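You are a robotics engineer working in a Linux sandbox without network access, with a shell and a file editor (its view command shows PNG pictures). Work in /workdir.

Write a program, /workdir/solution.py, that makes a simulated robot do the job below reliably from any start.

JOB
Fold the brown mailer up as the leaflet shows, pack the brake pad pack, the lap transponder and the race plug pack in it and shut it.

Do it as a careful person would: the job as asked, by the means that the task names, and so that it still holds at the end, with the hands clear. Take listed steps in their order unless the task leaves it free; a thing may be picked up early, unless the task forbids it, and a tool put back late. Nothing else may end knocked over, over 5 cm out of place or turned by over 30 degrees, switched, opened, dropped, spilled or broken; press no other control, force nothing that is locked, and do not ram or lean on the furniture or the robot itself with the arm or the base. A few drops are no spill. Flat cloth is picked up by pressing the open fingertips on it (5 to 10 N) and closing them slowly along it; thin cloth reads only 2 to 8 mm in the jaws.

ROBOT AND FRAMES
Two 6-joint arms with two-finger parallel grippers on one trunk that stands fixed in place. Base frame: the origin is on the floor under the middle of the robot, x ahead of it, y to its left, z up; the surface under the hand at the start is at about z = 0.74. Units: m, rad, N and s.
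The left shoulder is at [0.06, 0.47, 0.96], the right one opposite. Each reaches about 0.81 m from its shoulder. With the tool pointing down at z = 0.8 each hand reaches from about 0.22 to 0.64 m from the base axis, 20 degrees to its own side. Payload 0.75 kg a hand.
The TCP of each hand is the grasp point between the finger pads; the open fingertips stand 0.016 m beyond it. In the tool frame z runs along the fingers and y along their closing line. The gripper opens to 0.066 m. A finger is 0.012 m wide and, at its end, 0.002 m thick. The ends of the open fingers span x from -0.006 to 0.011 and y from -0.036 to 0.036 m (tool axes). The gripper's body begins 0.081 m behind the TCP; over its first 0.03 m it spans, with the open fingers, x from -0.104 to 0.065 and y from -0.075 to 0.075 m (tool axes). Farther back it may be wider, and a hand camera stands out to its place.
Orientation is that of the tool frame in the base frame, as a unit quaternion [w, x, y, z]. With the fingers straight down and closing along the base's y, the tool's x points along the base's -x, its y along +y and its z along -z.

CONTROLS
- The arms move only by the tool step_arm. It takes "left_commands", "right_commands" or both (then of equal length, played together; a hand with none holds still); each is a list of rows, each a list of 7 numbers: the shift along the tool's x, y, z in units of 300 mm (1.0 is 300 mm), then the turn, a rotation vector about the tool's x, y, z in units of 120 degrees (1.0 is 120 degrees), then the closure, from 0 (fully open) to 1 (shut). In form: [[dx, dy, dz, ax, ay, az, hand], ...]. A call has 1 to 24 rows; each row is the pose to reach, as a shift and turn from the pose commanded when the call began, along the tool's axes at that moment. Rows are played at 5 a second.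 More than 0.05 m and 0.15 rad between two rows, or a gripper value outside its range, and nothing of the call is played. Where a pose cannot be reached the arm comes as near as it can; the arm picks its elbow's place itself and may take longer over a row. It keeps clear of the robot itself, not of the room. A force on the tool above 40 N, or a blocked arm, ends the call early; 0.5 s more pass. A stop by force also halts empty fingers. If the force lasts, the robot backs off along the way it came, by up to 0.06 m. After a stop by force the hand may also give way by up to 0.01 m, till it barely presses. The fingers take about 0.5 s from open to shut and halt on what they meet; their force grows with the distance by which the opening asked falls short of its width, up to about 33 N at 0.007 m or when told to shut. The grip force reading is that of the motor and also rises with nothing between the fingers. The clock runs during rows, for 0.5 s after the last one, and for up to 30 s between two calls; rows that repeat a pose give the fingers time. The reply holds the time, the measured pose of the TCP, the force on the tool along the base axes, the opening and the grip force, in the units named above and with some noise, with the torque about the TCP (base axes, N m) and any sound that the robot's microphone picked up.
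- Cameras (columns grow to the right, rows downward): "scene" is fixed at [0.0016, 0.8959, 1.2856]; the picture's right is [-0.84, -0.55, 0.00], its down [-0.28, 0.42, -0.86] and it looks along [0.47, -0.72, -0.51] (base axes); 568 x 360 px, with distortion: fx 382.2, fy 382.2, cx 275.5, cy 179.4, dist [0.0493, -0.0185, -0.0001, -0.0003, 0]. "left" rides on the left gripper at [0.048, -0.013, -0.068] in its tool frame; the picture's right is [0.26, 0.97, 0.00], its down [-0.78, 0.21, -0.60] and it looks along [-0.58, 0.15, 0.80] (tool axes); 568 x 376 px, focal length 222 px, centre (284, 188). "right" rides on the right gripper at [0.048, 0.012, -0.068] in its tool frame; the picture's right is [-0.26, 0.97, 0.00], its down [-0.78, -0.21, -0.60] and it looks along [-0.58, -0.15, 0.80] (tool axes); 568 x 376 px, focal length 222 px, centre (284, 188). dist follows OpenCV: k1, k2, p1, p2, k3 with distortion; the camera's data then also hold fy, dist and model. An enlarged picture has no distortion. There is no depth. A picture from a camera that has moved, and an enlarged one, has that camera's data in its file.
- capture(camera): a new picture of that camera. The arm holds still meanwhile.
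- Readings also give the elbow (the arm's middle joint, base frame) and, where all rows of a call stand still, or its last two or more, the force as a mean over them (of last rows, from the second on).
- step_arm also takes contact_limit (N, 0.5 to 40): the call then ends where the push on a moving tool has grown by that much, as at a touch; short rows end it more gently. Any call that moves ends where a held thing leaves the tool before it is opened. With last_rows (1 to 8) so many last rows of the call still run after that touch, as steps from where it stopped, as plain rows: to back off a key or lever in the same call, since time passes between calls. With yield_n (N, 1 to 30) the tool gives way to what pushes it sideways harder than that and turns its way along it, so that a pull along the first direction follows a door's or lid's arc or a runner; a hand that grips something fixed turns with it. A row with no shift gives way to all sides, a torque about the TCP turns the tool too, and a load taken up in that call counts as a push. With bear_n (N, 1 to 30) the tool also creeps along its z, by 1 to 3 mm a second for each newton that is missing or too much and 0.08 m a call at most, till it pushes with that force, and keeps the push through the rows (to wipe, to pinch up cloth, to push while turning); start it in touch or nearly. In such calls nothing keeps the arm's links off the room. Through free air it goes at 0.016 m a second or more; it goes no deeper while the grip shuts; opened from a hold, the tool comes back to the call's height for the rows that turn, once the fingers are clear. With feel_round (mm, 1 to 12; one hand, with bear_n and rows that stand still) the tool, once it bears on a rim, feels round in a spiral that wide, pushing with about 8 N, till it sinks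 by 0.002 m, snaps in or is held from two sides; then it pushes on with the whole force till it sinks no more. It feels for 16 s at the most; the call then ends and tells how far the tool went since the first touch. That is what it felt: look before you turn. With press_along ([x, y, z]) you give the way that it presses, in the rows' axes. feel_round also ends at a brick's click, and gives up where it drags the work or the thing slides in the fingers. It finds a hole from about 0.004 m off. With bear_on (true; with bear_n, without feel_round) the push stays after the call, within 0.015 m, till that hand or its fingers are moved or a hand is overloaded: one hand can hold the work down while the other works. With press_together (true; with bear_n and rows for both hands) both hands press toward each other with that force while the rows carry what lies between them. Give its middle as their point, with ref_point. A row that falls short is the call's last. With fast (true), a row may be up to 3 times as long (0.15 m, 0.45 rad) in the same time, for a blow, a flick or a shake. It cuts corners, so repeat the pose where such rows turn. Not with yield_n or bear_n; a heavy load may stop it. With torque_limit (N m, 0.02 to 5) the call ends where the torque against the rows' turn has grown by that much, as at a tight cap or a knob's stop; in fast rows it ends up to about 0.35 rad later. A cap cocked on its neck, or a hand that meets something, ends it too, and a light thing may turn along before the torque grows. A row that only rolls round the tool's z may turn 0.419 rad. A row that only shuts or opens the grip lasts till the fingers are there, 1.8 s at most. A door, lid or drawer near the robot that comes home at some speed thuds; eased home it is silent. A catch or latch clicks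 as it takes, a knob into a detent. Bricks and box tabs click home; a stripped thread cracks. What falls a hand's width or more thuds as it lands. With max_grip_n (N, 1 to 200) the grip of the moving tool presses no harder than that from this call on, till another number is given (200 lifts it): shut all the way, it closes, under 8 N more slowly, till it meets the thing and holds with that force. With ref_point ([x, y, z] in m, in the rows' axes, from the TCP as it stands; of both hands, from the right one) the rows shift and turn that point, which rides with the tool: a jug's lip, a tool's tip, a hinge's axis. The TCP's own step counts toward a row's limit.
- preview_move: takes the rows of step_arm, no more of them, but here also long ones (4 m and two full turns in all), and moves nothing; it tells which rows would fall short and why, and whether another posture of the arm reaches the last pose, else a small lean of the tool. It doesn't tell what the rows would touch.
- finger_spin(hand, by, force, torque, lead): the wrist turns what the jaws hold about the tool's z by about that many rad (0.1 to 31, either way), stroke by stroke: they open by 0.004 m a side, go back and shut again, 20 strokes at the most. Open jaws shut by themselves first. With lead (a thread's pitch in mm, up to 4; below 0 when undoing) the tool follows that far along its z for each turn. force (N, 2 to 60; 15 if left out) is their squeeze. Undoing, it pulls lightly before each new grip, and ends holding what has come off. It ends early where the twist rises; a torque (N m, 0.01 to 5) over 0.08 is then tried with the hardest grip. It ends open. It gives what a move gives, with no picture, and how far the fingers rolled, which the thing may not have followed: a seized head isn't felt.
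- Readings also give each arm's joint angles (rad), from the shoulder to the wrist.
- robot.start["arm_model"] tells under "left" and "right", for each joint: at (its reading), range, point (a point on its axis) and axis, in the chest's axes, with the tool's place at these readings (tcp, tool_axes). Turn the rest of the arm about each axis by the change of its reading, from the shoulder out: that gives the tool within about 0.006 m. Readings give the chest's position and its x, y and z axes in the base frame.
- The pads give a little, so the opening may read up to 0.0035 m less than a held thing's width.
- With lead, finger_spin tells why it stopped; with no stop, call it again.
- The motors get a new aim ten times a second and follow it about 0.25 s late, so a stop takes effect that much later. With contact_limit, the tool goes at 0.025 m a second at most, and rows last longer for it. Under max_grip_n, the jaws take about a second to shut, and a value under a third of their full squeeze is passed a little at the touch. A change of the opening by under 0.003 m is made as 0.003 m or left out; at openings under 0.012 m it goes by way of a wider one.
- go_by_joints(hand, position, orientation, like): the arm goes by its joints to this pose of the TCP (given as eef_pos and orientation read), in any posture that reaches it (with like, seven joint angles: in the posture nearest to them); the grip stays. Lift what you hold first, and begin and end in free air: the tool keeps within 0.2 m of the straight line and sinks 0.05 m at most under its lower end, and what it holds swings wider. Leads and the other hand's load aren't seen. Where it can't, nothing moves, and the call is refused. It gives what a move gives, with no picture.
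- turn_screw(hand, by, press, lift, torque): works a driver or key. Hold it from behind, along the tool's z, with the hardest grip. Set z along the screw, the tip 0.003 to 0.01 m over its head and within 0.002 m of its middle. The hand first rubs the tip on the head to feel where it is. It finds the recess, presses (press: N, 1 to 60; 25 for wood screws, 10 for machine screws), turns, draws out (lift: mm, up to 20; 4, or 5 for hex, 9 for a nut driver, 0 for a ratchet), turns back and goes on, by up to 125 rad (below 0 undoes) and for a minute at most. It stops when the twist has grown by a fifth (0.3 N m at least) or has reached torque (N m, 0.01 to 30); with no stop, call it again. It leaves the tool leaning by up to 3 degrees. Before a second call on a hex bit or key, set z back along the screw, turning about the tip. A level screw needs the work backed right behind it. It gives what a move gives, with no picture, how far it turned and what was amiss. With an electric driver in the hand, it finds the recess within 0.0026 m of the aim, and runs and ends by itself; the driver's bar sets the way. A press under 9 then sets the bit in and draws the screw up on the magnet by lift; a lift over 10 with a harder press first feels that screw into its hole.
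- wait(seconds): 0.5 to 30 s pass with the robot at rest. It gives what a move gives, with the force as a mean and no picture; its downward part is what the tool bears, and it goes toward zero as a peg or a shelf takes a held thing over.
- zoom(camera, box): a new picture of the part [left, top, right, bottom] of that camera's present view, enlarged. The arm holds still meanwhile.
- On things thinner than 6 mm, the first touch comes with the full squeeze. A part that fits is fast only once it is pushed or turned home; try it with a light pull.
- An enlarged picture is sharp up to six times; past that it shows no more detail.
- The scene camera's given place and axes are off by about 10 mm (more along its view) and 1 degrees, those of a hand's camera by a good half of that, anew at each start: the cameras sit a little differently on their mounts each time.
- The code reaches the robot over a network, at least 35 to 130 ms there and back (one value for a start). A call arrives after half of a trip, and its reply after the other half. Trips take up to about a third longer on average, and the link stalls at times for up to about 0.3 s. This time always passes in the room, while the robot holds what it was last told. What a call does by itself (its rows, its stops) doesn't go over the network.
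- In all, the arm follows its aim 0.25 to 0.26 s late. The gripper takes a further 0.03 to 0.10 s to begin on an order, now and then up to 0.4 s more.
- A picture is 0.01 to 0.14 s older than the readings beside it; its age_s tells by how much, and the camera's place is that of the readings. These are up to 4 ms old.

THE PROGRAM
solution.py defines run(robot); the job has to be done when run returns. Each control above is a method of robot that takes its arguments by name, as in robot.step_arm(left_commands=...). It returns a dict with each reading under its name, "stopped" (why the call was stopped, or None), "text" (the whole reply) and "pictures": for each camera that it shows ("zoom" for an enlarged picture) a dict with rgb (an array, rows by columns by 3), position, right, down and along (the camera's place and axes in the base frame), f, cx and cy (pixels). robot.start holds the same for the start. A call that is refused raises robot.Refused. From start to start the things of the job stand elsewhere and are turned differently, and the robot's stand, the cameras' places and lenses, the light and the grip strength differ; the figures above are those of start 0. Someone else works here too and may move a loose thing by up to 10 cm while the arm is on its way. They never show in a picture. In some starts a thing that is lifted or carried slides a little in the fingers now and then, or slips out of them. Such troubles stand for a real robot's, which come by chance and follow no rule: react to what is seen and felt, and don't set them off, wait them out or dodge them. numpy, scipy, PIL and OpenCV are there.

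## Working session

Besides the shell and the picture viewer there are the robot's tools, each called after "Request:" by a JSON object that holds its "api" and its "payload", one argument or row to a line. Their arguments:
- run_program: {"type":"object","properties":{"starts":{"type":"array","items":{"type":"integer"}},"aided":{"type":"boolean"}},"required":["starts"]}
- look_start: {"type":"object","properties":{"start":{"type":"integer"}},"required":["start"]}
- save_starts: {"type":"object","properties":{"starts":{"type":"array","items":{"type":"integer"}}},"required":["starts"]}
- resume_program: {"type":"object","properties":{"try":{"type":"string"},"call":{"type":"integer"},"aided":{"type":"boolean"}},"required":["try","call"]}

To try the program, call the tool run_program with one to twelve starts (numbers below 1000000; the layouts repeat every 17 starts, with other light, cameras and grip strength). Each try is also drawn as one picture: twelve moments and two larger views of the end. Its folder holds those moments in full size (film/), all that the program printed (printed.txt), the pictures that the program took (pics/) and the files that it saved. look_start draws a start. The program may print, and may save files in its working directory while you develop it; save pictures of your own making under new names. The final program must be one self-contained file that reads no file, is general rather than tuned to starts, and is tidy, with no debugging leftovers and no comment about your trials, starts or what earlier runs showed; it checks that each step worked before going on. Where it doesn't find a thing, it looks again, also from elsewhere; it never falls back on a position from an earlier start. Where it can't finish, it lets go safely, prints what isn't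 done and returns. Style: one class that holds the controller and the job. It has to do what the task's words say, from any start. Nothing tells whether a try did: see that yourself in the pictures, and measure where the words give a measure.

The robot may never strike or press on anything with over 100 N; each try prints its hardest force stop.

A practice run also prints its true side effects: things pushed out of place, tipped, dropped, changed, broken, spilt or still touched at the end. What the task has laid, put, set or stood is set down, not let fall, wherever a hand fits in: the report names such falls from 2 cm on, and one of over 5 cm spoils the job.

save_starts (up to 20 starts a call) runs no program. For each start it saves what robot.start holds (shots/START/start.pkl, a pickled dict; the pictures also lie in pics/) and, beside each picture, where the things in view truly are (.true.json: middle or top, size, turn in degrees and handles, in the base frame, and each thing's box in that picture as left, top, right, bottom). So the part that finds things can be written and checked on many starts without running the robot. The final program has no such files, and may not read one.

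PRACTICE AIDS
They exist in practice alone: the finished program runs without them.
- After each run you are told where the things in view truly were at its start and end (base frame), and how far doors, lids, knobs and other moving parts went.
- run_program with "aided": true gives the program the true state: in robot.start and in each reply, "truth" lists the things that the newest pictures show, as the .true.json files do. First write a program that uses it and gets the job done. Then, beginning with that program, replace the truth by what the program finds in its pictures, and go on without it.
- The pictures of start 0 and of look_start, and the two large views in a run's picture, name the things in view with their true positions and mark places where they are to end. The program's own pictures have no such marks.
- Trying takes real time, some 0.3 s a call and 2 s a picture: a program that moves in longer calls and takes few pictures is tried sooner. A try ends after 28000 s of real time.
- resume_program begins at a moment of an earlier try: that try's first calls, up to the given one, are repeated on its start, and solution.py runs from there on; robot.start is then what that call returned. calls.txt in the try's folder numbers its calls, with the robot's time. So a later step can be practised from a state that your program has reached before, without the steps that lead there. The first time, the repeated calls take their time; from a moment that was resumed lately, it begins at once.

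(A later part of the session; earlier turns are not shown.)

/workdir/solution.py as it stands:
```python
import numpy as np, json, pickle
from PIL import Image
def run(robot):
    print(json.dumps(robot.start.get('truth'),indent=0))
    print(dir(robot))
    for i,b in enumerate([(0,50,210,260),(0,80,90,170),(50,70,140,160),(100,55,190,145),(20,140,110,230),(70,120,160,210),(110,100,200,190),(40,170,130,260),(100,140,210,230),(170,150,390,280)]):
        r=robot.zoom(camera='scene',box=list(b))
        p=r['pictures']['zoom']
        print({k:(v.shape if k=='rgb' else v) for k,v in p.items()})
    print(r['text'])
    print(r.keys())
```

```bash
cd /workdir && ls -R runs/002_start1 | head -50; cat runs/002_start1/calls.txt; cat > /tmp/mont.py <<'EOF'
import sys
from PIL import Image
out=sys.argv[1]; n=int(sys.argv[2]); fs=sys.argv[3:]
ims=[Image.open(f).convert('RGB') for f in fs]
w=max(i.width for i in ims);h=max(i.height for i in ims)
W=Image.new('RGB',(w*n,h*((len(ims)+n-1)//n)))
for k,i in enumerate(ims): W.paste(i,((k%n)*w,(k//n)*h))
W.save(out)
EOF
cp /tmp/mont.py tools_mont.py; python3 /tmp/mont.py /tmp/a.png 3 runs/002_start1/pics/*zoom*.png
```

```text
runs/002_start1:
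calls.txt
film
film.png
pics
printed.txt
solution.py

runs/002_start1/film:
00_0s.png
01_0s.png
02_0s.png
03_0s.png
04_0s.png
05_0s.png
06_2s.png
07_2s.png
08_2s.png
09_2s.png
10_2s.png
11_2s.png

runs/002_start1/pics:
000_left.json
000_left.png
000_right.json
000_right.png
000_scene.json
000_scene.png
001_zoom.json
001_zoom.png
002_zoom.json
002_zoom.png
003_zoom.json
003_zoom.png
004_zoom.json
004_zoom.png
005_zoom.json
005_zoom.png
006_zoom.json
006_zoom.png
007_zoom.json
007_zoom.png
008_zoom.json
008_zoom.png
009_zoom.json
009_zoom.png
010_zoom.json
010_zoom.png
1 0.1 s zoom
2 0.2 s zoom
3 0.4 s zoom
4 0.6 s zoom
5 0.7 s zoom
6 0.9 s zoom
7 1.0 s zoom
8 1.2 s zoom
9 1.3 s zoom
10 1.5 s zoom
```

View /tmp/a.png

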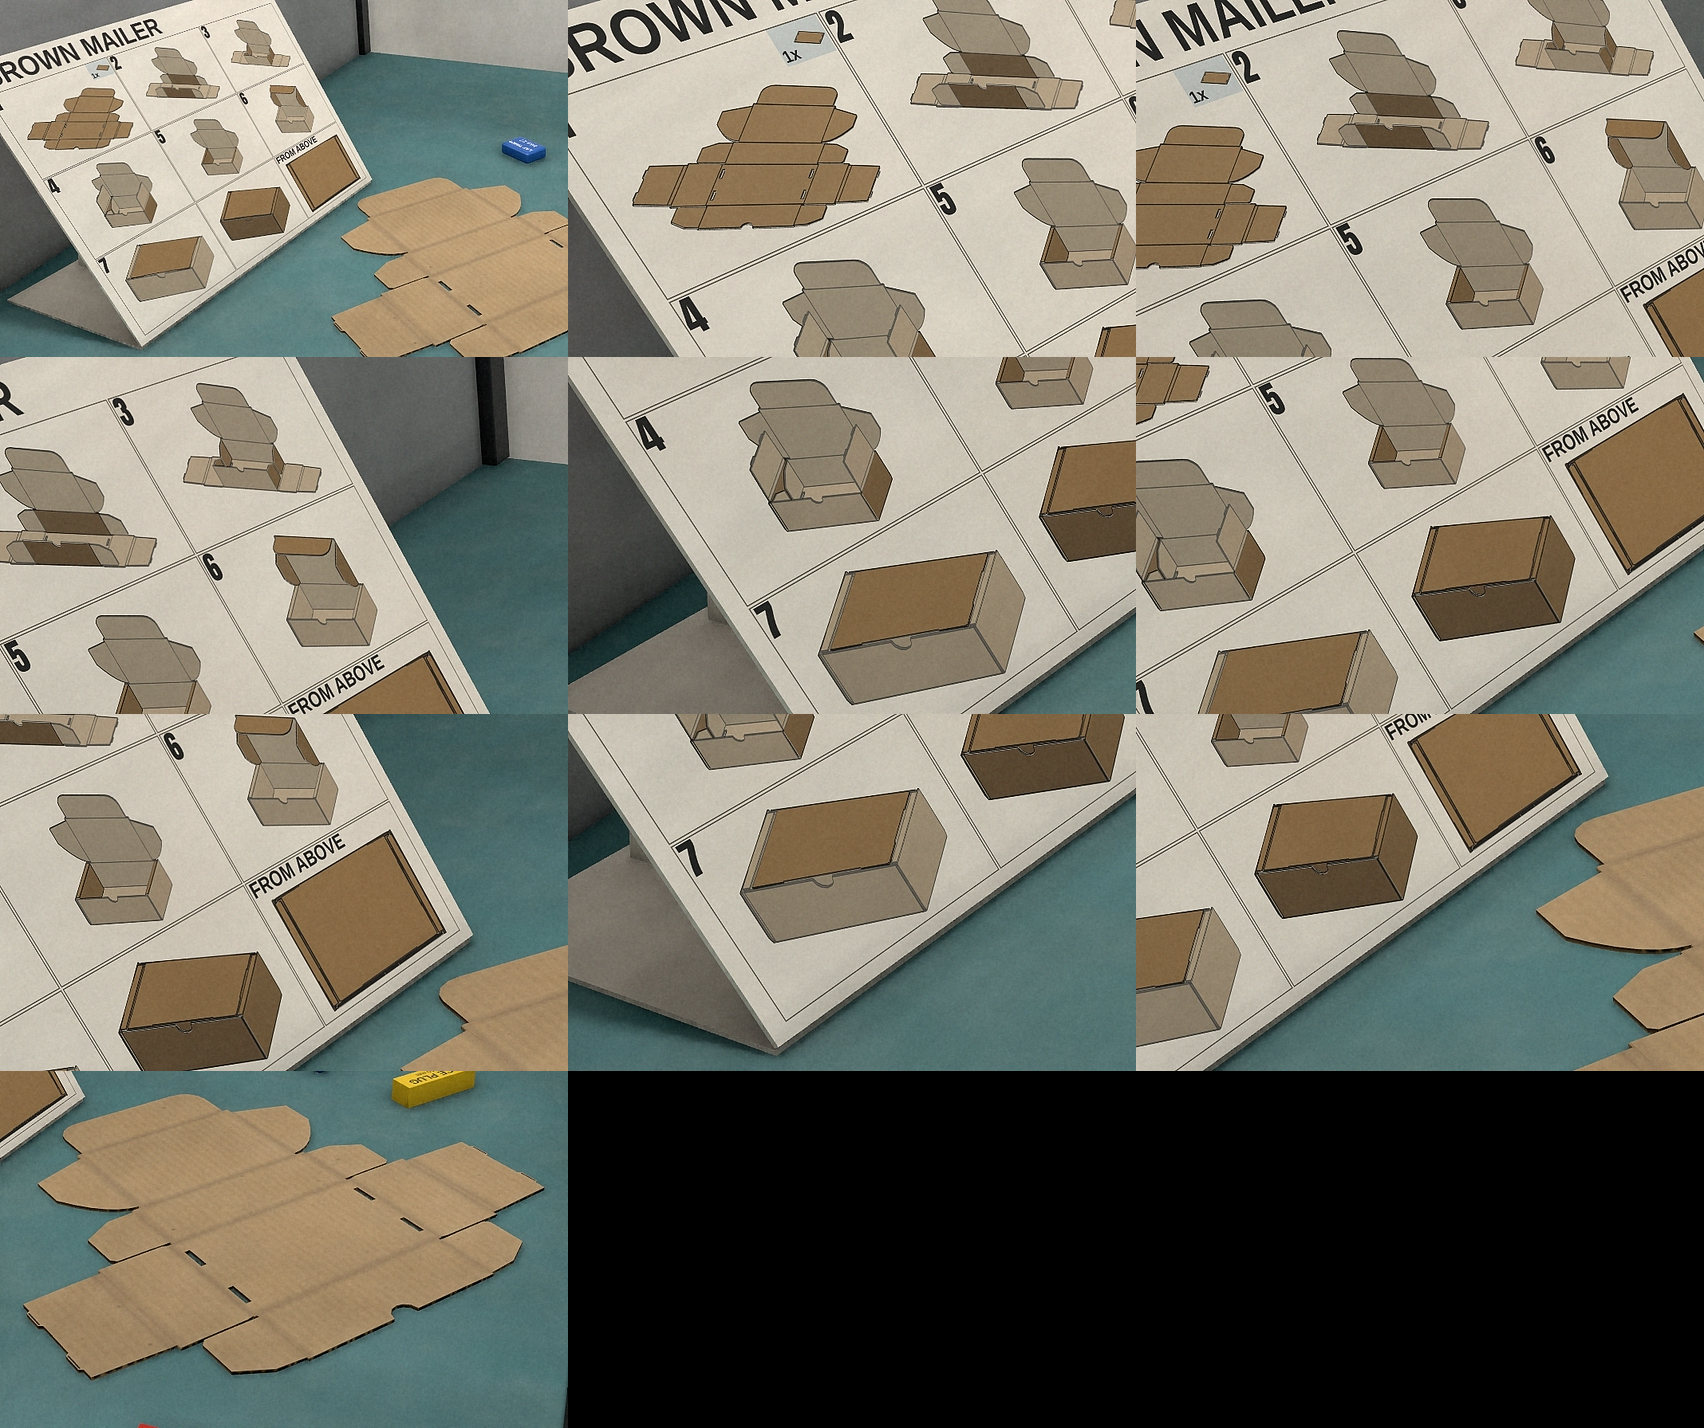

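```bash
cd /workdir && python3 -c "
import json, numpy as np, collections
acc=collections.defaultdict(lambda: collections.defaultdict(list))
for s in range(17):
    d={}
    for c in ['scene','left','right']:
        for t in json.load(open(f'shots/{s}/pics/000_{c}.true.json'))['things']:
            d[t['name']]=t
    m=d['brown mailer']; a=np.radians(m['yaw']); R=np.array([[np.cos(a),-np.sin(a),0],[np.sin(a),np.cos(a),0],[0,0,1]]); o=np.array(m['centre'])
    for n,t in d.items():
        if n.startswith('brown mailer '):
            for k in ['centre','top','pivot']:
                if k in t: acc[n][k].append(R.T@(np.array(t[k])-o))
            if 'handles' in t: acc[n]['h'].append(R.T@(np.array(t['handles'][0])-o))
            if 'axis' in t: acc[n]['ax'].append(R.T@np.array(t['axis'])/1000); acc[n]['so']=[np.array(t['shut_open'])/1000]
np.set_printoptions(precision=1,suppress=True)
for n,v in acc.items():
    print(n[13:].ljust(18),len(v.get('centre',[])),'  '.join(f'{k} {np.mean(x,0)*1000}' for k,x in v.items()))
"; head -c 1500 runs/002_start1/printed.txt | tr -d '\n'; grep -n "step_arm" runs/002_start1/printed.txt
```

```text
inside             0 top [-0.1  3.9  2. ]
lid                6 centre [  0.5 165.5   0. ]  pivot [  0.5 112.9   0. ]  ax [ 1. -0.  0.]  so [90.  0.]
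back wall          14 centre [ 0.1 83.6  0. ]  pivot [ 0.1 54.1  0. ]  ax [ 1. -0.  0.]  so [90.  0.]
left lid wing      8 centre [-97.9 166.5   0. ]  pivot [-76.4 164.1   0. ]  h [-118.4  177.4    0. ]  ax [0. 1. 0.]  so [90.  0.]
tuck flap          2 centre [  1.  243.3   0. ]  pivot [  1.  217.3   0. ]  h [  0.9 261.6   0. ]  ax [ 1. -0.  0.]  so [90.  0.]
left back ear      13 centre [-108.5   82.4    0. ]  pivot [-84.8  84.5   0. ]  h [-126.5   78.7    0. ]  ax [0. 1. 0.]  so [90.  0.]
right lid wing     7 centre [ 98.9 165.7   0. ]  pivot [ 77.4 163.4   0. ]  h [119.4 176.5   0. ]  ax [-0. -1.  0.]  so [90.  0.]
right back ear     11 centre [108.9  81.8   0. ]  pivot [85.1 83.9  0. ]  h [126.9  77.8   0. ]  ax [-0. -1.  0.]  so [90.  0.]
left front ear     16 centre [-108.8  -81.9    0. ]  pivot [-85.  -84.1   0. ]  h [-127.1  -78.1    0. ]  ax [0. 1. 0.]  so [90.  0.]
left inner wall    16 centre [-183.1    0.4    0. ]  pivot [-154.     0.3    0. ]  h [-204.4    0.4    0. ]  ax [0. 1. 0.]  so [90.  0.]
left outer wall    17 centre [-118.     0.1    0. ]  pivot [-88.4   0.1   0. ]  ax [0. 1. 0.]  so [90.  0.]
left wall top      17 centre [-151.     0.2    0. ]  pivot [-147.4    0.3    0. ]  ax [0. 1. 0.]  so [90.  0.]
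front wall         12 centre [ -0.3 -83.3   0. ]  pivot [ -0.1 -54.1   0. ]  ax [-1.  0.  0.]  so [90.  0.]
right front ear    11 centre [108.6 -82.3   0. ]  pivot [ 84.7 -84.2   0. ]  h [126.8 -78.4   0. ]  ax [-0. -1.  0.]  so [90.  0.]
right inner wall   10 centre [183.1  -0.8   0. ]  pivot [154.   -0.5   0. ]  h [204.5  -0.5   0. ]  ax [-0. -1.  0.]  so [90.  0.]
right wall top     12 centre [151.   -0.4   0. ]  pivot [147.3  -0.4   0. ]  ax [-0. -1.  0.]  so [90.  0.]
right outer wall   15 centre [118.   -0.2   0. ]  pivot [88.3 -0.1  0. ]  ax [-0. -1.  0.]  so [90.  0.]
[{"name": "brown mailer","centre": [0.445,-0.125,0.741],"size": [0.176,0.108,0.003],"yaw": -134.0,"tilt": 0,"foot_top_z": [0.74,0.743]},{"name": "brake pad pack","centre": [0.475,0.142,0.748],"size": [0.075,0.05,0.017],"yaw": 172.0,"tilt": 0,"foot_top_z": [0.74,0.757]},{"name": "brown mailer inside","top": [0.447,-0.127,0.743],"size": [0.132,0.081],"yaw": -134.0},{"name": "lap transponder","centre": [0.487,-0.464,0.749],"size": [0.058,0.042,0.018],"yaw": -38.0,"tilt": 0,"foot_top_z": [0.74,0.758]},{"name": "race plug pack","centre": [0.364,-0.411,0.751],"size": [0.085,0.024,0.022],"yaw": 45.0,"tilt": 0,"foot_top_z": [0.74,0.762]},{"name": "brown mailer front wall","centre": [0.384,-0.067,0.741],"moves": "turns","axis": [0.69,0.72,0.0],"pivot": [0.406,-0.087,0.741],"now": 0.0,"shut_open": [90.0,0.0]},{"name": "brown mailer left front ear","centre": [0.46,0.011,0.741],"handles": [[0.476,0.021,0.741]],"moves": "turns","axis": [0.72,-0.69,0.0],"pivot": [0.442,-0.005,0.741],"now": -0.0,"shut_open": [90.0,0.0]},{"name": "brown mailer right front ear","centre": [0.31,-0.147,0.741],"handles": [[0.3,-0.163,0.741]],"moves": "turns","axis": [-0.72,0.69,0.0],"pivot": [0.325,-0.128,0.741],"now": -0.0,"shut_open":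 [90.0,0.0]},{"name": "brown mailer left outer wall","centre": [0.526,-0.039,0.741],"moves": "turn
```

View /workdir/runs/002_start1/film.png

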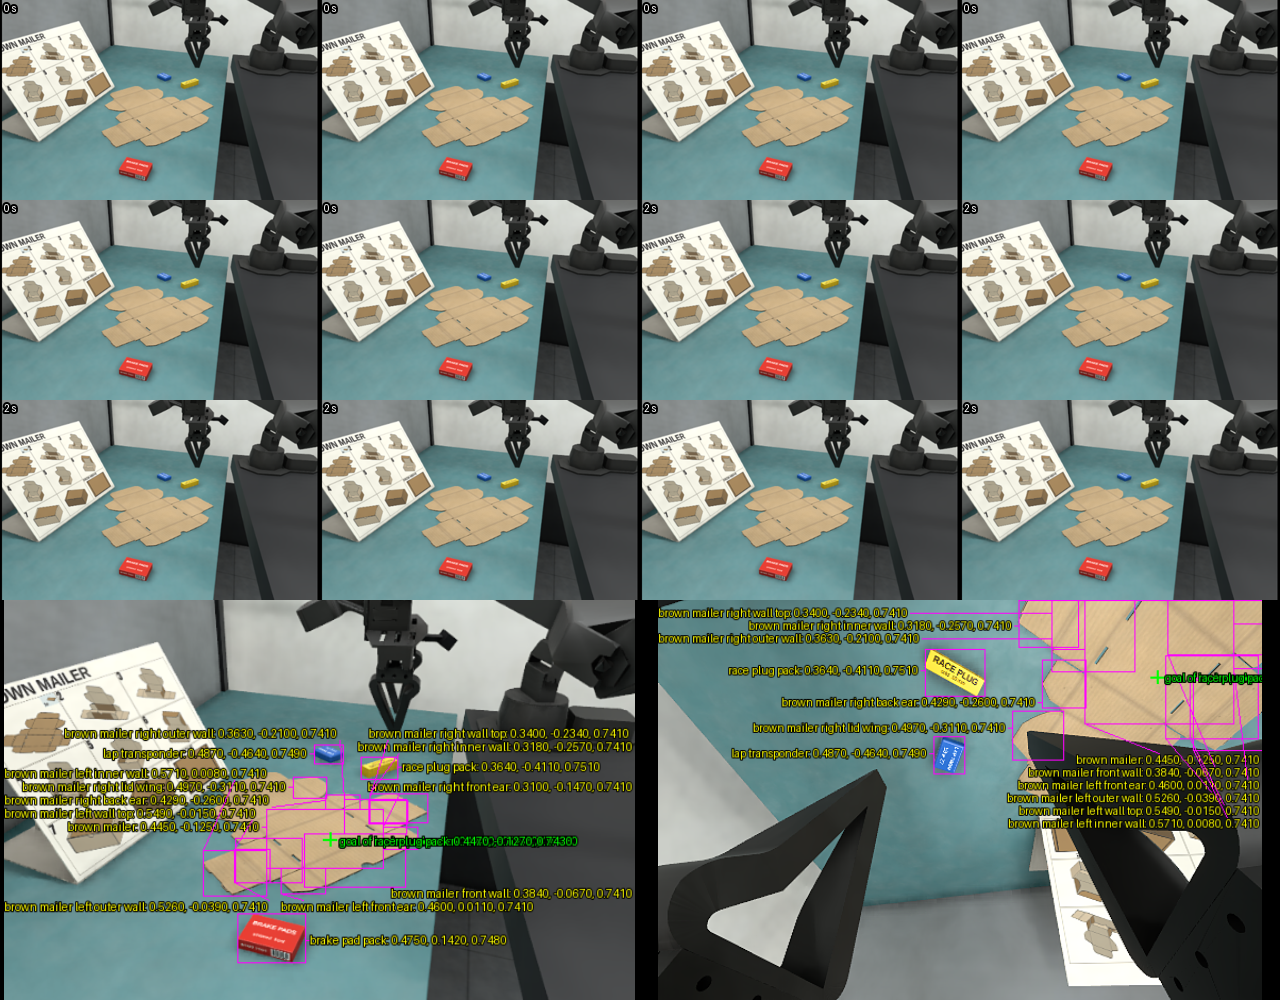

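```bash
cd /workdir && mkdir -p dev && cat > dev/base0.py <<'EOF'
import numpy as np, json, pickle, time
from scipy.spatial.transform import Rotation as Rot
np.set_printoptions(precision=4,suppress=True,linewidth=200)
def quat2R(q): return Rot.from_quat([q[1],q[2],q[3],q[0]]).as_matrix()
DOWN=np.array([[-1.,0,0],[0,1,0],[0,0,-1]])
def Rz(d): return Rot.from_euler('z',d,degrees=True).as_matrix()
def Ry(d): return Rot.from_euler('y',d,degrees=True).as_matrix()
def Rx(d): return Rot.from_euler('x',d,degrees=True).as_matrix()
class B:
    def __init__(s,robot):
        s.r=robot; s.last=robot.start
        s.cmd={h:(np.array(robot.start[h+'_eef_pos']),quat2R(robot.start[h+'_orientation'])) for h in('left','right')}
        s.g={'left':0.,'right':0.}
    def meas(s,h): return np.array(s.last[h+'_eef_pos']),quat2R(s.last[h+'_orientation'])
    def rows(s,h,p,R,g,n):
        p0,R0=s.cmd[h]; d=R0.T@(np.array(p)-p0); w=Rot.from_matrix(R0.T@R).as_rotvec()
        return [list(map(float,list(d*k/n/.3)+list(w*k/n/np.radians(120))+[g])) for k in range(1,n+1)]
    def go(s,h,p,R=None,g=None,v=.04,hold=0,**kw):
        p0,R0=s.cmd[h]; R=R0 if R is None else R; g=s.g[h] if g is None else g
        n=int(max(1,np.ceil(np.linalg.norm(p-p0)/v),np.ceil(Rot.from_matrix(R0.T@R).magnitude()/.14)))
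        rows=s.rows(h,p,R,g,n); rows+=[rows[-1]]*hold
        t=time.time()
        s.last=s.r.step_arm(**{h+'_commands':rows},**kw)
        s.cmd[h]=(np.array(p,float),R); s.g[h]=g
        m,Rm=s.meas(h)
        print(h,'cmd',np.array(p),'err',(m-p)*1000,'rot',np.degrees(Rot.from_matrix(Rm@R.T).as_rotvec()),'F',s.last[h+'_force'],s.last['stopped'],'t',s.last['time'],'real %.1f'%(time.time()-t))
        return s.last
EOF
cat dev/base0.py > solution.py; cat >> solution.py <<'EOF'
def run(robot):
    b=B(robot)
    print([x for x in dir(robot)])
    r=robot.step_arm(left_commands=[[0,0,0,0,0,0,0]]*2)
    print(r['text'],r.keys(),r['pictures'].keys())
    r=robot.preview_move(left_commands=[[0,0,2,0,0,0,0]])
    print(r['text'])
    b.go('right',np.array([.35,-.35,1.0]),DOWN)
    b.go('left',np.array([.35,.25,.95]),DOWN)
    b.go('left',np.array([.35,.30,.85]),DOWN)
    b.go('left',np.array([.35,.30,.85]),DOWN,hold=3)
    b.go('left',np.array([.35,.30,.80]),DOWN)
    for k in range(4): b.go('left',np.array([.352+.002*k,.30,.80]),DOWN)
    for k in range(4): b.go('left',np.array([.356-.002*k,.30,.80]),DOWN)
    r=b.go('left',np.array([.35,.30,.73]),DOWN,contact_limit=4,v=.005)
    print(r['text'])
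    r=robot.step_arm(left_commands=[[0,0,0,0,0,0,0]]*2)
    print(r['text'])
    r=robot.capture(camera='left'); print(r['text'],r.keys())
    r=robot.capture(camera='scene')
    P=r['pictures']['scene']
    def zoom(X,half):
        d=np.array(X)-P['position']; z=d@P['along']; u=P['cx']+P['f']*d@P['right']/z; v=P['cy']+P['f']*d@P['down']/z
        h=half*P['f']/z
        robot.zoom(camera='scene',box=[int(u-1.5*h),int(v-h),int(u+1.5*h),int(v+h)])
    zoom([.35,.3,.83],.11)
    r=robot.step_arm(left_commands=[[0,0,-.1,0,0,0,0]]*2)
    print(r['text'])
    b.last=r; b.cmd['left']=b.meas('left')
    for a in (-25,65,155):
        b.go('left',np.array([.35,.30,.80]),Rz(a)@DOWN,g=0 if a<100 else 1,hold=3)
        zoom([.35,.3,.86],.11)
    r=robot.capture(camera='left')
EOF
```

```text
(no output)
```

Request:
{"api": "run_program", "payload": {
  "starts": [5],
  "aided": true
}}

```text
start 5: the program ran to its end; ended at 26 s after 28 calls; force stops 0; side effects: none; picture: runs/003_start5/film.png
truly, at the start (base frame, m): brown mailer middle [0.361, 0.004, 0.741], turned -90.0 degrees; brake pad pack middle [0.498, 0.306, 0.748], turned 74.0 degrees; brown mailer inside top [0.365, 0.004, 0.743], turned -90.0 degrees; lap transponder middle [0.56, -0.348, 0.749], turned 84.0 degrees; race plug pack middle [0.412, -0.36, 0.751], turned 53.0 degrees; brown mailer left outer wall middle [0.362, 0.122, 0.741], turned to -0.0 degrees (shut 90.0, open 0.0); brown mailer left front ear middle [0.28, 0.113, 0.741], turned to -0.0 degrees (shut 90.0, open 0.0); brown mailer front wall middle [0.278, 0.005, 0.741], turned to 0.0 degrees (shut 90.0, open 0.0); brown mailer left wall top middle [0.363, 0.155, 0.741], turned to 0.0 degrees (shut 90.0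, open 0.0); brown mailer left back ear middle [0.444, 0.112, 0.741], turned to 0.0 degrees (shut 90.0, open 0.0); brown mailer back wall middle [0.445, 0.003, 0.741], turned to -0.0 degrees (shut 90.0, open 0.0); brown mailer left inner wall middle [0.363, 0.187, 0.741], turned to 0.0 degrees (shut 90.0, open 0.0); brown mailer right outer wall middle [0.361, -0.114, 0.741], turned to -0.0 degrees (shut 90.0, open 0.0); brown mailer right front ear middle [0.279, -0.104, 0.741], turned to -0.0 degrees (shut 90.0, open 0.0); brown mailer left lid wing middle [0.528, 0.101, 0.741], turned to 0.0 degrees (shut 90.0, open 0.0); brown mailer lid middle [0.527, 0.003, 0.741], turned to -0.0 degrees (shut 90.0, open 0.0)
truly, at the end (base frame, m): brown mailer middle [0.361, 0.004, 0.741], turned -90.0 degrees; brake pad pack middle [0.498, 0.306, 0.748], turned 74.0 degrees; brown mailer inside top [0.365, 0.004, 0.743], turned -90.0 degrees; lap transponder middle [0.56, -0.348, 0.749], turned 84.0 degrees; race plug pack middle [0.412, -0.36, 0.751], turned 53.0 degrees; brown mailer left inner wall middle [0.363, 0.187, 0.741], turned to 0.0 degrees (shut 90.0, open 0.0); brown mailer left wall top middle [0.363, 0.155, 0.741], turned to 0.0 degrees (shut 90.0, open 0.0); brown mailer left outer wall middle [0.362, 0.122, 0.741], turned to -0.0 degrees (shut 90.0, open 0.0); brown mailer left front ear middle [0.28, 0.113, 0.741], turned to -0.0 degrees (shut 90.0, open 0.0); brown mailer left lid wing middle [0.528, 0.101, 0.741], turned to 0.0 degrees (shut 90.0, open 0.0); brown mailer right inner wall middle [0.36, -0.179, 0.741], turned to 0.0 degrees (shut 90.0, open 0.0); brown mailer front wall middle [0.278, 0.005, 0.741], turned to 0.0 degrees (shut 90.0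, open 0.0); brown mailer back wall middle [0.445, 0.003, 0.741], turned to -0.0 degrees (shut 90.0, open 0.0); brown mailer right wall top middle [0.36, -0.147, 0.741], turned to 0.0 degrees (shut 90.0, open 0.0); brown mailer right outer wall middle [0.361, -0.114, 0.741], turned to -0.0 degrees (shut 90.0, open 0.0); brown mailer lid middle [0.527, 0.003, 0.741], turned to -0.0 degrees (shut 90.0, open 0.0)
truly, parts that move: brown mailer left outer wall turns from 90 (shut) to 0 (open) degrees: -0 at the start, -0 to -0 on the way, -0 at the end; brown mailer left front ear turns from 90 (shut) to 0 (open) degrees: -0 at the start, -0 to -0 on the way, -0 at the end; brown mailer front wall turns from 90 (shut) to 0 (open) degrees: 0 at the start, 0 to 0 on the way, 0 at the end; brown mailer left wall top turns from 90 (shut) to 0 (open) degrees: 0 at the start, 0 to 0 on the way, 0 at the end; brown mailer left back ear turns from 90 (shut) to 0 (open) degrees: 0 at the start, 0 to 0 on the way, 0 at the end; brown mailer back wall turns from 90 (shut) to 0 (open) degrees: -0 at the start, -0 to -0 on the way, -0 at the end; brown mailer left inner wall turns from 90 (shut) to 0 (open) degrees: 0 at the start, 0 to 0 on the way, 0 at the end; brown mailer right outer wall turns from 90 (shut) to 0 (open) degrees: -0 at the start, -0 to -0 on the way, -0 at the end
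: [0.389, -0.113, 0.0, 1.909, 0.007, 1.36, 0.386]
right_elbow: [0.0831, -0.4609, 1.2649]
left joints allow a turn about the tool's z of: [3.491, -2.443]
chest position: [-0.0, 0.0001, 0.9598]
chest axes: [[1.0, 0.0, 0.0], [0.0, 1.0, 0.0], [0.0, 0.0, 1.0]]
stopped in row 3 (left hand): the force on the tool changed by as much as was asked; the commanded pose now lies on the row's line, as far along as the tool got
time: 16.3
left_eef_pos: [0.3508, 0.2985, 0.7942]
left_orientation: [-0.002, 0.0, 1.0, -0.004]
left_force: [1.3, -0.3, -4.2]
left_mean force: [1.44, -0.65, -4.97]
left_ft_torque: [-0.17, -0.17, 0.03]
left_gripper_width: 0.066
left_finger_force: 0.1
left_joint angles: [0.527, 0.312, 0.0, 2.149, 0.014, 0.679, 0.515]
left_elbow: [0.189, 0.3952, 1.2271]
right_eef_pos: [0.3507, -0.3491, 0.9987]
right_orientation: [-0.007, -0.001, 1.0, 0.001]
right_force: [1.1, 0.0, -0.3]
right_mean force: [0.58, 0.53, 0.32]
right_ft_torque: [-0.11, 0.07, -0.01]
right_gripper_width: 0.066
right_finger_force: 0.0
right_joint angles: [0.389, -0.113, 0.0, 1.909, 0.007, 1.36, 0.386]
right_elbow: [0.0831, -0.4609, 1.2649]
left joints allow a turn about the tool's z of: [3.491, -2.443]
chest position: [-0.0, 0.0001, 0.9598]
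chest axes: [[1.0, 0.0, 0.0], [0.0, 1.0, 0.0], [0.0, 0.0, 1.0]]
taken dict_keys(['stopped', 'text', 'taken', 'truth', 'pictures'])
time: 17.6
left_eef_pos: [0.3477, 0.3003, 0.8212]
left_orientation: [-0.006, 0.0, 1.0, -0.002]
left_force: [-0.3, -0.3, -7.3]
left_ft_torque: [-0.17, -0.15, 0.05]
left_gripper_width: 0.066
left_finger_force: 0.1
left_joint angles: [0.527, 0.239, 0.0, 2.14, 0.014, 0.773, 0.518]
left_elbow: [0.1709, 0.4051, 1.2369]
right_eef_pos: [0.3507, -0.3491, 0.9987]
right_orientation: [-0.007, -0.001, 1.0, 0.001]
right_force: [0.1, 0.3, 0.4]
right_ft_torque: [-0.1, 0.06, 0.02]
right_gripper_width: 0.066
right_finger_force: 0.1
right_joint angles: [0.389, -0.113, 0.0, 1.909, 0.007, 1.36, 0.386]
right_elbow: [0.0831, -0.4609, 1.2649]
left joints allow a turn about the tool's z of: [3.491, -2.443]
chest position: [-0.0, 0.0001, 0.9598]
chest axes: [[1.0, 0.0, 0.0], [0.0, 1.0, 0.0], [0.0, 0.0, 1.0]]
left cmd [0.35 0.3  0.8 ] err [ 6.9 -3.2  9.3] rot [-1.0434 -1.5294 -0.07  ] F [-0.1, 0.3, 3.9] None t 19.5 real 1.1
left cmd [0.35 0.3  0.8 ] err [ 6.4 -3.3  9.1] rot [-0.8257 -1.4774 -0.4181] F [-0.7, 0.1, 2.8] None t 23.2 real 2.0
left cmd [0.35 0.3  0.8 ] err [ 7.2 -2.7  9.1] rot [-1.3303 -1.2321 -8.3539] F [0.7, -1.1, 2.8] None t 26.3 real 1.7
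```

```bash
cd /workdir && grep -v -E "^(right_|chest|left_(elbow|joint|finger|gripper|ft))" runs/003_start5/printed.txt | cut -c1-400; ls runs/003_start5/pics/*.png;  python3 /tmp/mont.py /tmp/a.png 3 $(ls runs/003_start5/pics/*.png | tail -n +4)
```

```text
['Refused', '__class__', '__copy__', '__deepcopy__', '__delattr__', '__dict__', '__dir__', '__doc__', '__eq__', '__firstlineno__', '__format__', '__ge__', '__getattr__', '__getattribute__', '__getstate__', '__gt__', '__hash__', '__init__', '__init_subclass__', '__le__', '__lt__', '__module__', '__ne__', '__new__', '__reduce__', '__reduce_ex__', '__repr__', '__setattr__', '__sizeof__', '__static_at
time: 0.9
left_eef_pos: [0.347, 0.0583, 0.9936]
left_orientation: [-0.004, 0.003, 1.0, 0.006]
left_force: [4.6, -6.9, 3.0]
left_mean force: [4.37, -6.11, 2.89]
left joints allow a turn about the tool's z of: [4.014, -2.094]
left hand would fall short: row 1 (row 1: joint 2 at its end (1 is at the shoulder); short by 0.181 m and 0.0 rad; no clear posture reaches the last pose from here)
right cmd [ 0.35 -0.35  1.  ] err [ 1.   0.8 -0.9] rot [0.     0.8021 0.    ] F [9.0, 4.1, 3.1] None t 2.8 real 1.1
left cmd [0.35 0.25 0.95] err [ 1.2  1.9 -4.5] rot [0.     0.573  0.1146] F [7.5, -4.8, -0.7] None t 4.4 real 1.0
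left cmd [0.35 0.3  0.85] err [ 1.2 -3.   3.8] rot [-0.9167 -0.4584  0.1146] F [1.0, -1.1, 4.1] None t 5.5 real 0.8
left cmd [0.35 0.3  0.85] err [ 1.  -2.9  3.1] rot [-0.9167 -0.4584  0.1146] F [2.1, -0.8, 3.9] None t 6.9 real 0.9
left cmd [0.35 0.3  0.8 ] err [ 1.7 -3.5  4.4] rot [-0.9167 -0.4584  0.    ] F [2.1, -1.1, 4.0] None t 7.9 real 0.6
left cmd [0.352 0.3   0.8  ] err [ 0.1 -2.9  3. ] rot [-0.9167 -0.3438  0.    ] F [-1.8, 0.3, 3.4] None t 8.7 real 0.5
left cmd [0.354 0.3   0.8  ] err [-1.4 -2.3  1.9] rot [-0.6875 -0.1146  0.    ] F [-6.0, 3.7, 2.3] None t 9.4 real 0.5
left cmd [0.356 0.3   0.8  ] err [-1.4 -2.2  2.4] rot [-0.6875 -0.1146  0.    ] F [-7.3, 3.3, 1.8] None t 10.2 real 0.5
left cmd [0.358 0.3   0.8  ] err [-1.7 -2.4  2. ] rot [-0.6875 -0.1146 -0.1146] F [-6.2, 3.8, 1.2] None t 11.0 real 0.5
left cmd [0.356 0.3   0.8  ] err [ 0.3 -2.4  2. ] rot [-0.6875 -0.1146 -0.1146] F [-2.5, 0.7, 2.3] None t 11.8 real 0.7
left cmd [0.354 0.3   0.8  ] err [ 2.2 -2.4  1.7] rot [-0.8021 -0.1146 -0.1146] F [3.7, -1.6, 0.6] None t 12.5 real 0.5
left cmd [0.352 0.3   0.8  ] err [ 1.  -1.9 -0.3] rot [-0.573   0.1146 -0.1146] F [4.4, -3.4, -0.1] None t 13.3 real 0.5
left cmd [0.35 0.3  0.8 ] err [ 0.6 -1.6 -1.3] rot [-0.4584  0.3438 -0.1146] F [5.1, -3.0, -1.4] None t 14.1 real 0.5
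left cmd [0.35 0.3  0.73] err [ 0.8 -1.5 64.2] rot [-0.4584  0.2292  0.    ] F [1.4, -0.8, -4.9] stopped in row 3 (left hand): the force on the tool changed by as much as was asked; the commanded pose now lies on the row's line, as far along as the tool got t 15.4 real 0.8
time: 15.4
left_eef_pos: [0.3508, 0.2985, 0.7942]
left_orientation: [-0.002, 0.0, 1.0, -0.004]
left_force: [1.4, -0.8, -4.9]
left joints allow a turn about the tool's z of: [3.491, -2.443]
stopped in row 3 (left hand): the force on the tool changed by as much as was asked; the commanded pose now lies on the row's line, as far along as the tool got
time: 16.3
left_eef_pos: [0.3508, 0.2985, 0.7942]
left_orientation: [-0.002, 0.0, 1.0, -0.004]
left_force: [1.3, -0.3, -4.2]
left_mean force: [1.44, -0.65, -4.97]
left joints allow a turn about the tool's z of: [3.491, -2.443]
taken dict_keys(['stopped', 'text', 'taken', 'truth', 'pictures'])
time: 17.6
left_eef_pos: [0.3477, 0.3003, 0.8212]
left_orientation: [-0.006, 0.0, 1.0, -0.002]
left_force: [-0.3, -0.3, -7.3]
left joints allow a turn about the tool's z of: [3.491, -2.443]
left cmd [0.35 0.3  0.8 ] err [ 6.9 -3.2  9.3] rot [-1.0434 -1.5294 -0.07  ] F [-0.1, 0.3, 3.9] None t 19.5 real 1.1
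left cmd [0.35 0.3  0.8 ] err [ 6.4 -3.3  9.1] rot [-0.8257 -1.4774 -0.4181] F [-0.7, 0.1, 2.8] None t 23.2 real 2.0
left cmd [0.35 0.3  0.8 ] err [ 7.2 -2.7  9.1] rot [-1.3303 -1.2321 -8.3539] F [0.7, -1.1, 2.8] None t 26.3 real 1.7
runs/003_start5/pics/000_left.png
runs/003_start5/pics/000_right.png
runs/003_start5/pics/000_scene.png
runs/003_start5/pics/021_left.png
runs/003_start5/pics/022_scene.png
runs/003_start5/pics/023_zoom.png
runs/003_start5/pics/026_zoom.png
runs/003_start5/pics/029_zoom.png
runs/003_start5/pics/031_zoom.png
runs/003_start5/pics/032_left.png
```

View /tmp/a.png

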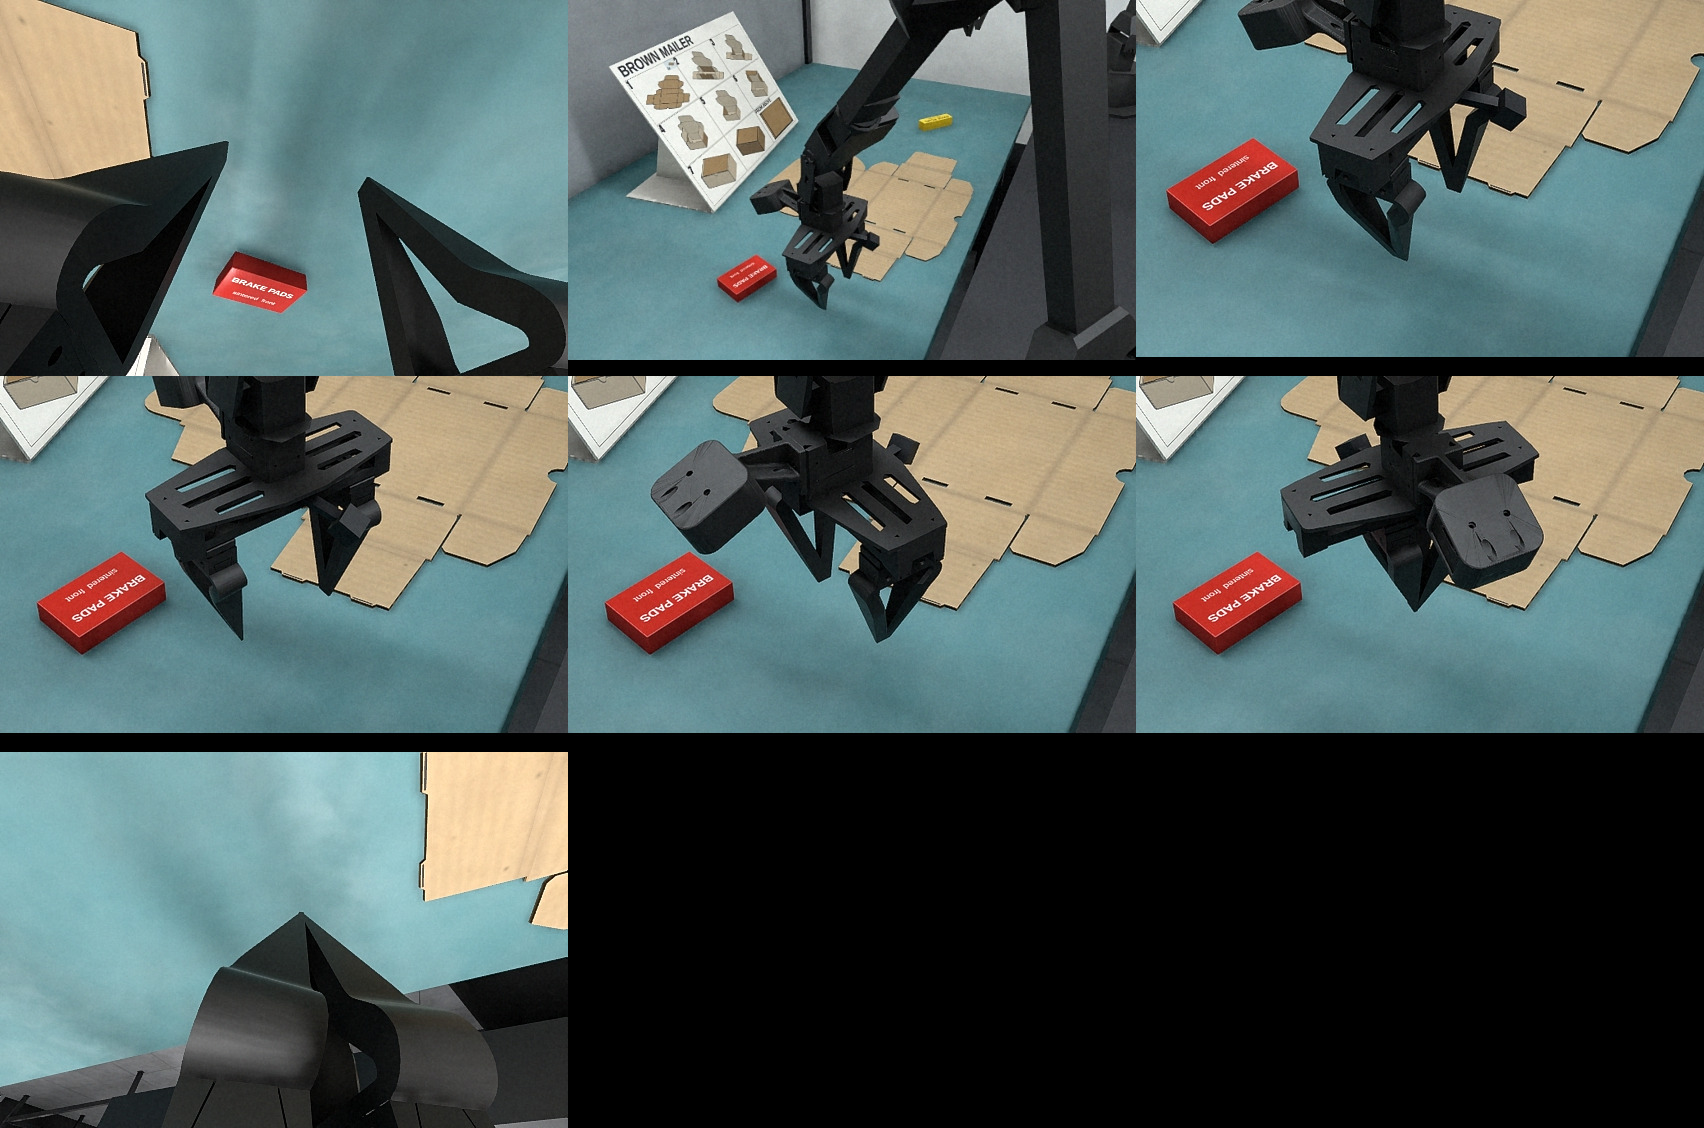

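```bash
cd /workdir && cat > /tmp/k.py <<'EOF'
import pickle, numpy as np
from scipy.spatial.transform import Rotation as Rot
np.set_printoptions(precision=4,suppress=True,linewidth=200)
for s in (0,5,9):
  S=pickle.load(open(f'shots/{s}/start.pkl','rb'))
  print(S['chest position'],S['chest axes'])
  for h in('left','right'):
    m=S['arm_model'][h]; P=np.array(m['point']);A=np.array(m['axis']);t=np.array(m['tcp']);T=np.array(m['tool_axes']).T
    for j in range(7):
        if j==2: continue
        R=Rot.from_rotvec(-m['at'][j]*A[j]/np.linalg.norm(A[j])).as_matrix()
        P[j+1:]=(P[j+1:]-P[j])@R.T+P[j]; A[j+1:]=A[j+1:]@R.T; t=R@(t-P[j])+P[j]; T=R@T
    if s==0: print(h);print(np.c_[P,A]);print(T)
    print(t)
for s in range(17):
  S=pickle.load(open(f'shots/{s}/start.pkl','rb'))
  print(s,S['left_eef_pos'],S['right_eef_pos'],S['left_orientation'],S['pictures']['scene']['position'],S['pictures']['scene']['f'],S['pictures']['left']['f'],S['pictures']['right']['f'],S['pictures']['left']['cx'],S['pictures']['left']['rgb'].shape,'dist' in S['pictures']['left'])
EOF
python3 /tmp/k.py; python3 -c "import mujoco" ; python3 -c "import matplotlib"; python3 -c "import cv2,scipy,numpy;print(cv2.__version__,scipy.__version__,numpy.__version__)"; which gcc g++ cc
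```

```text
[-0.0, 0.0, 0.9599] [[1.0, 0.0004, 0.0], [-0.0004, 1.0, 0.0], [0.0, 0.0, 1.0]]
left
[[ 0.06    0.47   -0.048   0.      0.     -1.    ]
 [ 0.06    0.47    0.      0.      1.      0.    ]
 [ 0.06    0.47    0.      0.      0.      0.    ]
 [ 0.1195  0.47    0.3     0.      1.      0.    ]
 [ 0.1195  0.47    0.5     0.      0.     -1.    ]
 [ 0.1195  0.47    0.6     0.0001  1.      0.    ]
 [ 0.1196  0.47    0.7047  0.      0.0001 -1.    ]]
[[ 1.      0.0007 -0.0008]
 [-0.0008  1.     -0.0001]
 [ 0.0008  0.0001  1.    ]]
[0.1195 0.47   0.7997]
right
[[ 0.06   -0.47   -0.0481  0.      0.      1.    ]
 [ 0.06   -0.47    0.     -0.0001  1.0001  0.    ]
 [ 0.06   -0.47    0.      0.      0.      0.    ]
 [ 0.1195 -0.47    0.3    -0.0001  1.0001  0.    ]
 [ 0.1195 -0.47    0.5     0.      0.      1.    ]
 [ 0.1195 -0.47    0.6     0.0001  1.     -0.    ]
 [ 0.1195 -0.47    0.7048 -0.0001  0.0001  1.    ]]
[[ 1.     -0.0008 -0.0009]
 [ 0.0008  1.      0.0001]
 [ 0.0008 -0.0001  1.    ]]
[ 0.1194 -0.47    0.7997]
[-0.0, 0.0001, 0.9598] [[1.0, 0.0, 0.0], [0.0, 1.0, 0.0], [0.0, 0.0, 1.0]]
[0.1194 0.47   0.7997]
[ 0.1195 -0.4701  0.7998]
[0.0001, 0.0001, 0.9599] [[1.0, 0.0, 0.0], [0.0, 1.0, 0.0], [0.0, 0.0, 1.0]]
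[0.1195 0.47   0.7998]
[ 0.1195 -0.47    0.7997]
0 [0.3949, 0.3031, 1.0071] [0.3505, -0.0379, 1.024] [-0.007, 0.001, 1.0, 0.004] [0.0016 0.8959 1.2856] 382.2 221.8 221.8 284.0 (376, 568, 3) False
1 [0.3508, 0.029, 1.0275] [0.3635, -0.4038, 1.0659] [-0.006, 0.004, 1.0, 0.008] [0.3521 0.6375 1.242 ] 460.3 221.8 221.8 284.0 (376, 568, 3) False
2 [0.3513, 0.0095, 0.9842] [0.4046, -0.3689, 0.9691] [-0.006, 0.003, 1.0, 0.008] [0.1565 0.7885 1.1735] 438.3 221.8 221.8 284.0 (376, 568, 3) False
3 [0.2882, -0.0005, 1.0415] [0.3773, -0.446, 1.0626] [-0.003, 0.003, 1.0, 0.008] [0.2605 0.6871 1.2098] 429.9 221.8 221.8 284.0 (376, 568, 3) False
4 [0.3744, 0.1844, 1.0164] [0.3207, -0.1457, 1.0087] [-0.006, 0.001, 1.0, 0.005] [0.2057 0.8927 1.277 ] 439.2 221.8 221.8 284.0 (376, 568, 3) False
5 [0.3467, 0.0589, 0.9936] [0.3168, -0.1563, 1.0537] [-0.005, 0.003, 1.0, 0.008] [0.111  0.7339 1.2775] 482.3 221.8 221.8 284.0 (376, 568, 3) False
6 [0.2829, 0.057, 1.0569] [0.4159, -0.4108, 1.0224] [-0.005, 0.002, 1.0, 0.008] [ 0.2406 -0.065   1.8029] 355.0 221.8 221.8 284.0 (376, 568, 3) False
7 [0.2841, -0.0358, 0.9424] [0.2962, -0.3905, 0.9937] [-0.004, 0.004, 1.0, 0.01] [0.084  0.6706 1.2611] 464.2 221.8 221.8 284.0 (376, 568, 3) False
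8 [0.284, 0.0453, 1.0516] [0.3419, -0.2397, 1.0668] [-0.005, 0.003, 1.0, 0.007] [ 0.0132 -0.7886  1.1626] 482.3 221.8 221.8 284.0 (376, 568, 3) False
9 [0.2867, 0.0129, 0.9436] [0.3451, -0.4261, 1.0267] [-0.004, 0.004, 1.0, 0.008] [ 0.2149 -0.0927  1.8696] 387.8 221.8 221.8 284.0 (376, 568, 3) False
10 [0.3284, 0.1283, 1.0367] [0.3862, -0.1544, 0.9766] [-0.005, 0.003, 1.0, 0.007] [0.4015 0.7889 1.1756] 482.3 221.8 221.8 284.0 (376, 568, 3) False
11 [0.3403, 0.0915, 1.0355] [0.2594, -0.1269, 1.071] [-0.005, 0.003, 1.0, 0.007] [0.2869 0.8369 1.2296] 458.7 221.8 221.8 284.0 (376, 568, 3) False
12 [0.3282, 0.13, 1.0236] [0.3259, -0.134, 1.0274] [-0.005, 0.003, 1.0, 0.006] [-0.2769  0.488   1.23  ] 482.3 221.8 221.8 284.0 (376, 568, 3) False
13 [0.2868, 0.0256, 1.0556] [0.4356, -0.4091, 1.0382] [-0.003, 0.003, 1.0, 0.007] [-0.0058 -0.8186  1.2363] 442.9 221.8 221.8 284.0 (376, 568, 3) False
14 [0.2765, 0.0834, 1.0619] [0.3616, -0.2077, 1.0338] [-0.004, 0.002, 1.0, 0.008] [0.0933 0.763  1.2197] 431.9 221.8 221.8 284.0 (376, 568, 3) False
15 [0.2873, 0.0218, 1.0728] [0.3776, -0.2873, 1.0538] [-0.003, 0.003, 1.0, 0.007] [ 0.1887 -0.7931  1.2214] 442.4 221.8 221.8 284.0 (376, 568, 3) False
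16 [0.3251, 0.1373, 1.0058] [0.3254, -0.1359, 1.0112] [-0.005, 0.002, 1.0, 0.005] [ 0.4281 -0.7296  1.2548] 425.8 221.8 221.8 284.0 (376, 568, 3) False
4.12.0 1.16.1 2.3.5Traceback (most recent call last):
  File "<string>", line 1, in <module>
    import matplotlib
ModuleNotFoundError: No module named 'matplotlib'
which: no gcc in (/usr/local/sbin:/usr/local/bin:/usr/sbin:/usr/bin:/sbin:/bin)
which: no g++ in (/usr/local/sbin:/usr/local/bin:/usr/sbin:/usr/bin:/sbin:/bin)
which: no cc in (/usr/local/sbin:/usr/local/bin:/usr/sbin:/usr/bin:/sbin:/bin)
```

```bash
cd /workdir && python3 -c "import mujoco; print(mujoco.__version__)"; python3 -c "
import importlib.metadata as m
print(sorted(d.metadata['Name']+' '+d.version for d in m.distributions()))"
```

```text
3.10.0
['PyOpenGL 3.1.10', 'absl-py 2.2.2', 'etils 1.12.0', 'fsspec 2024.12.0', 'glfw 2.10.0', 'importlib_resources 6.4.4', 'mujoco 3.10.0', 'numpy 2.3.5', 'opencv-python-headless 4.12.0.88', 'pillow 12.3.0', 'scipy 1.16.1', 'typing_extensions 4.15.0', 'zipp 3.21.0']
```

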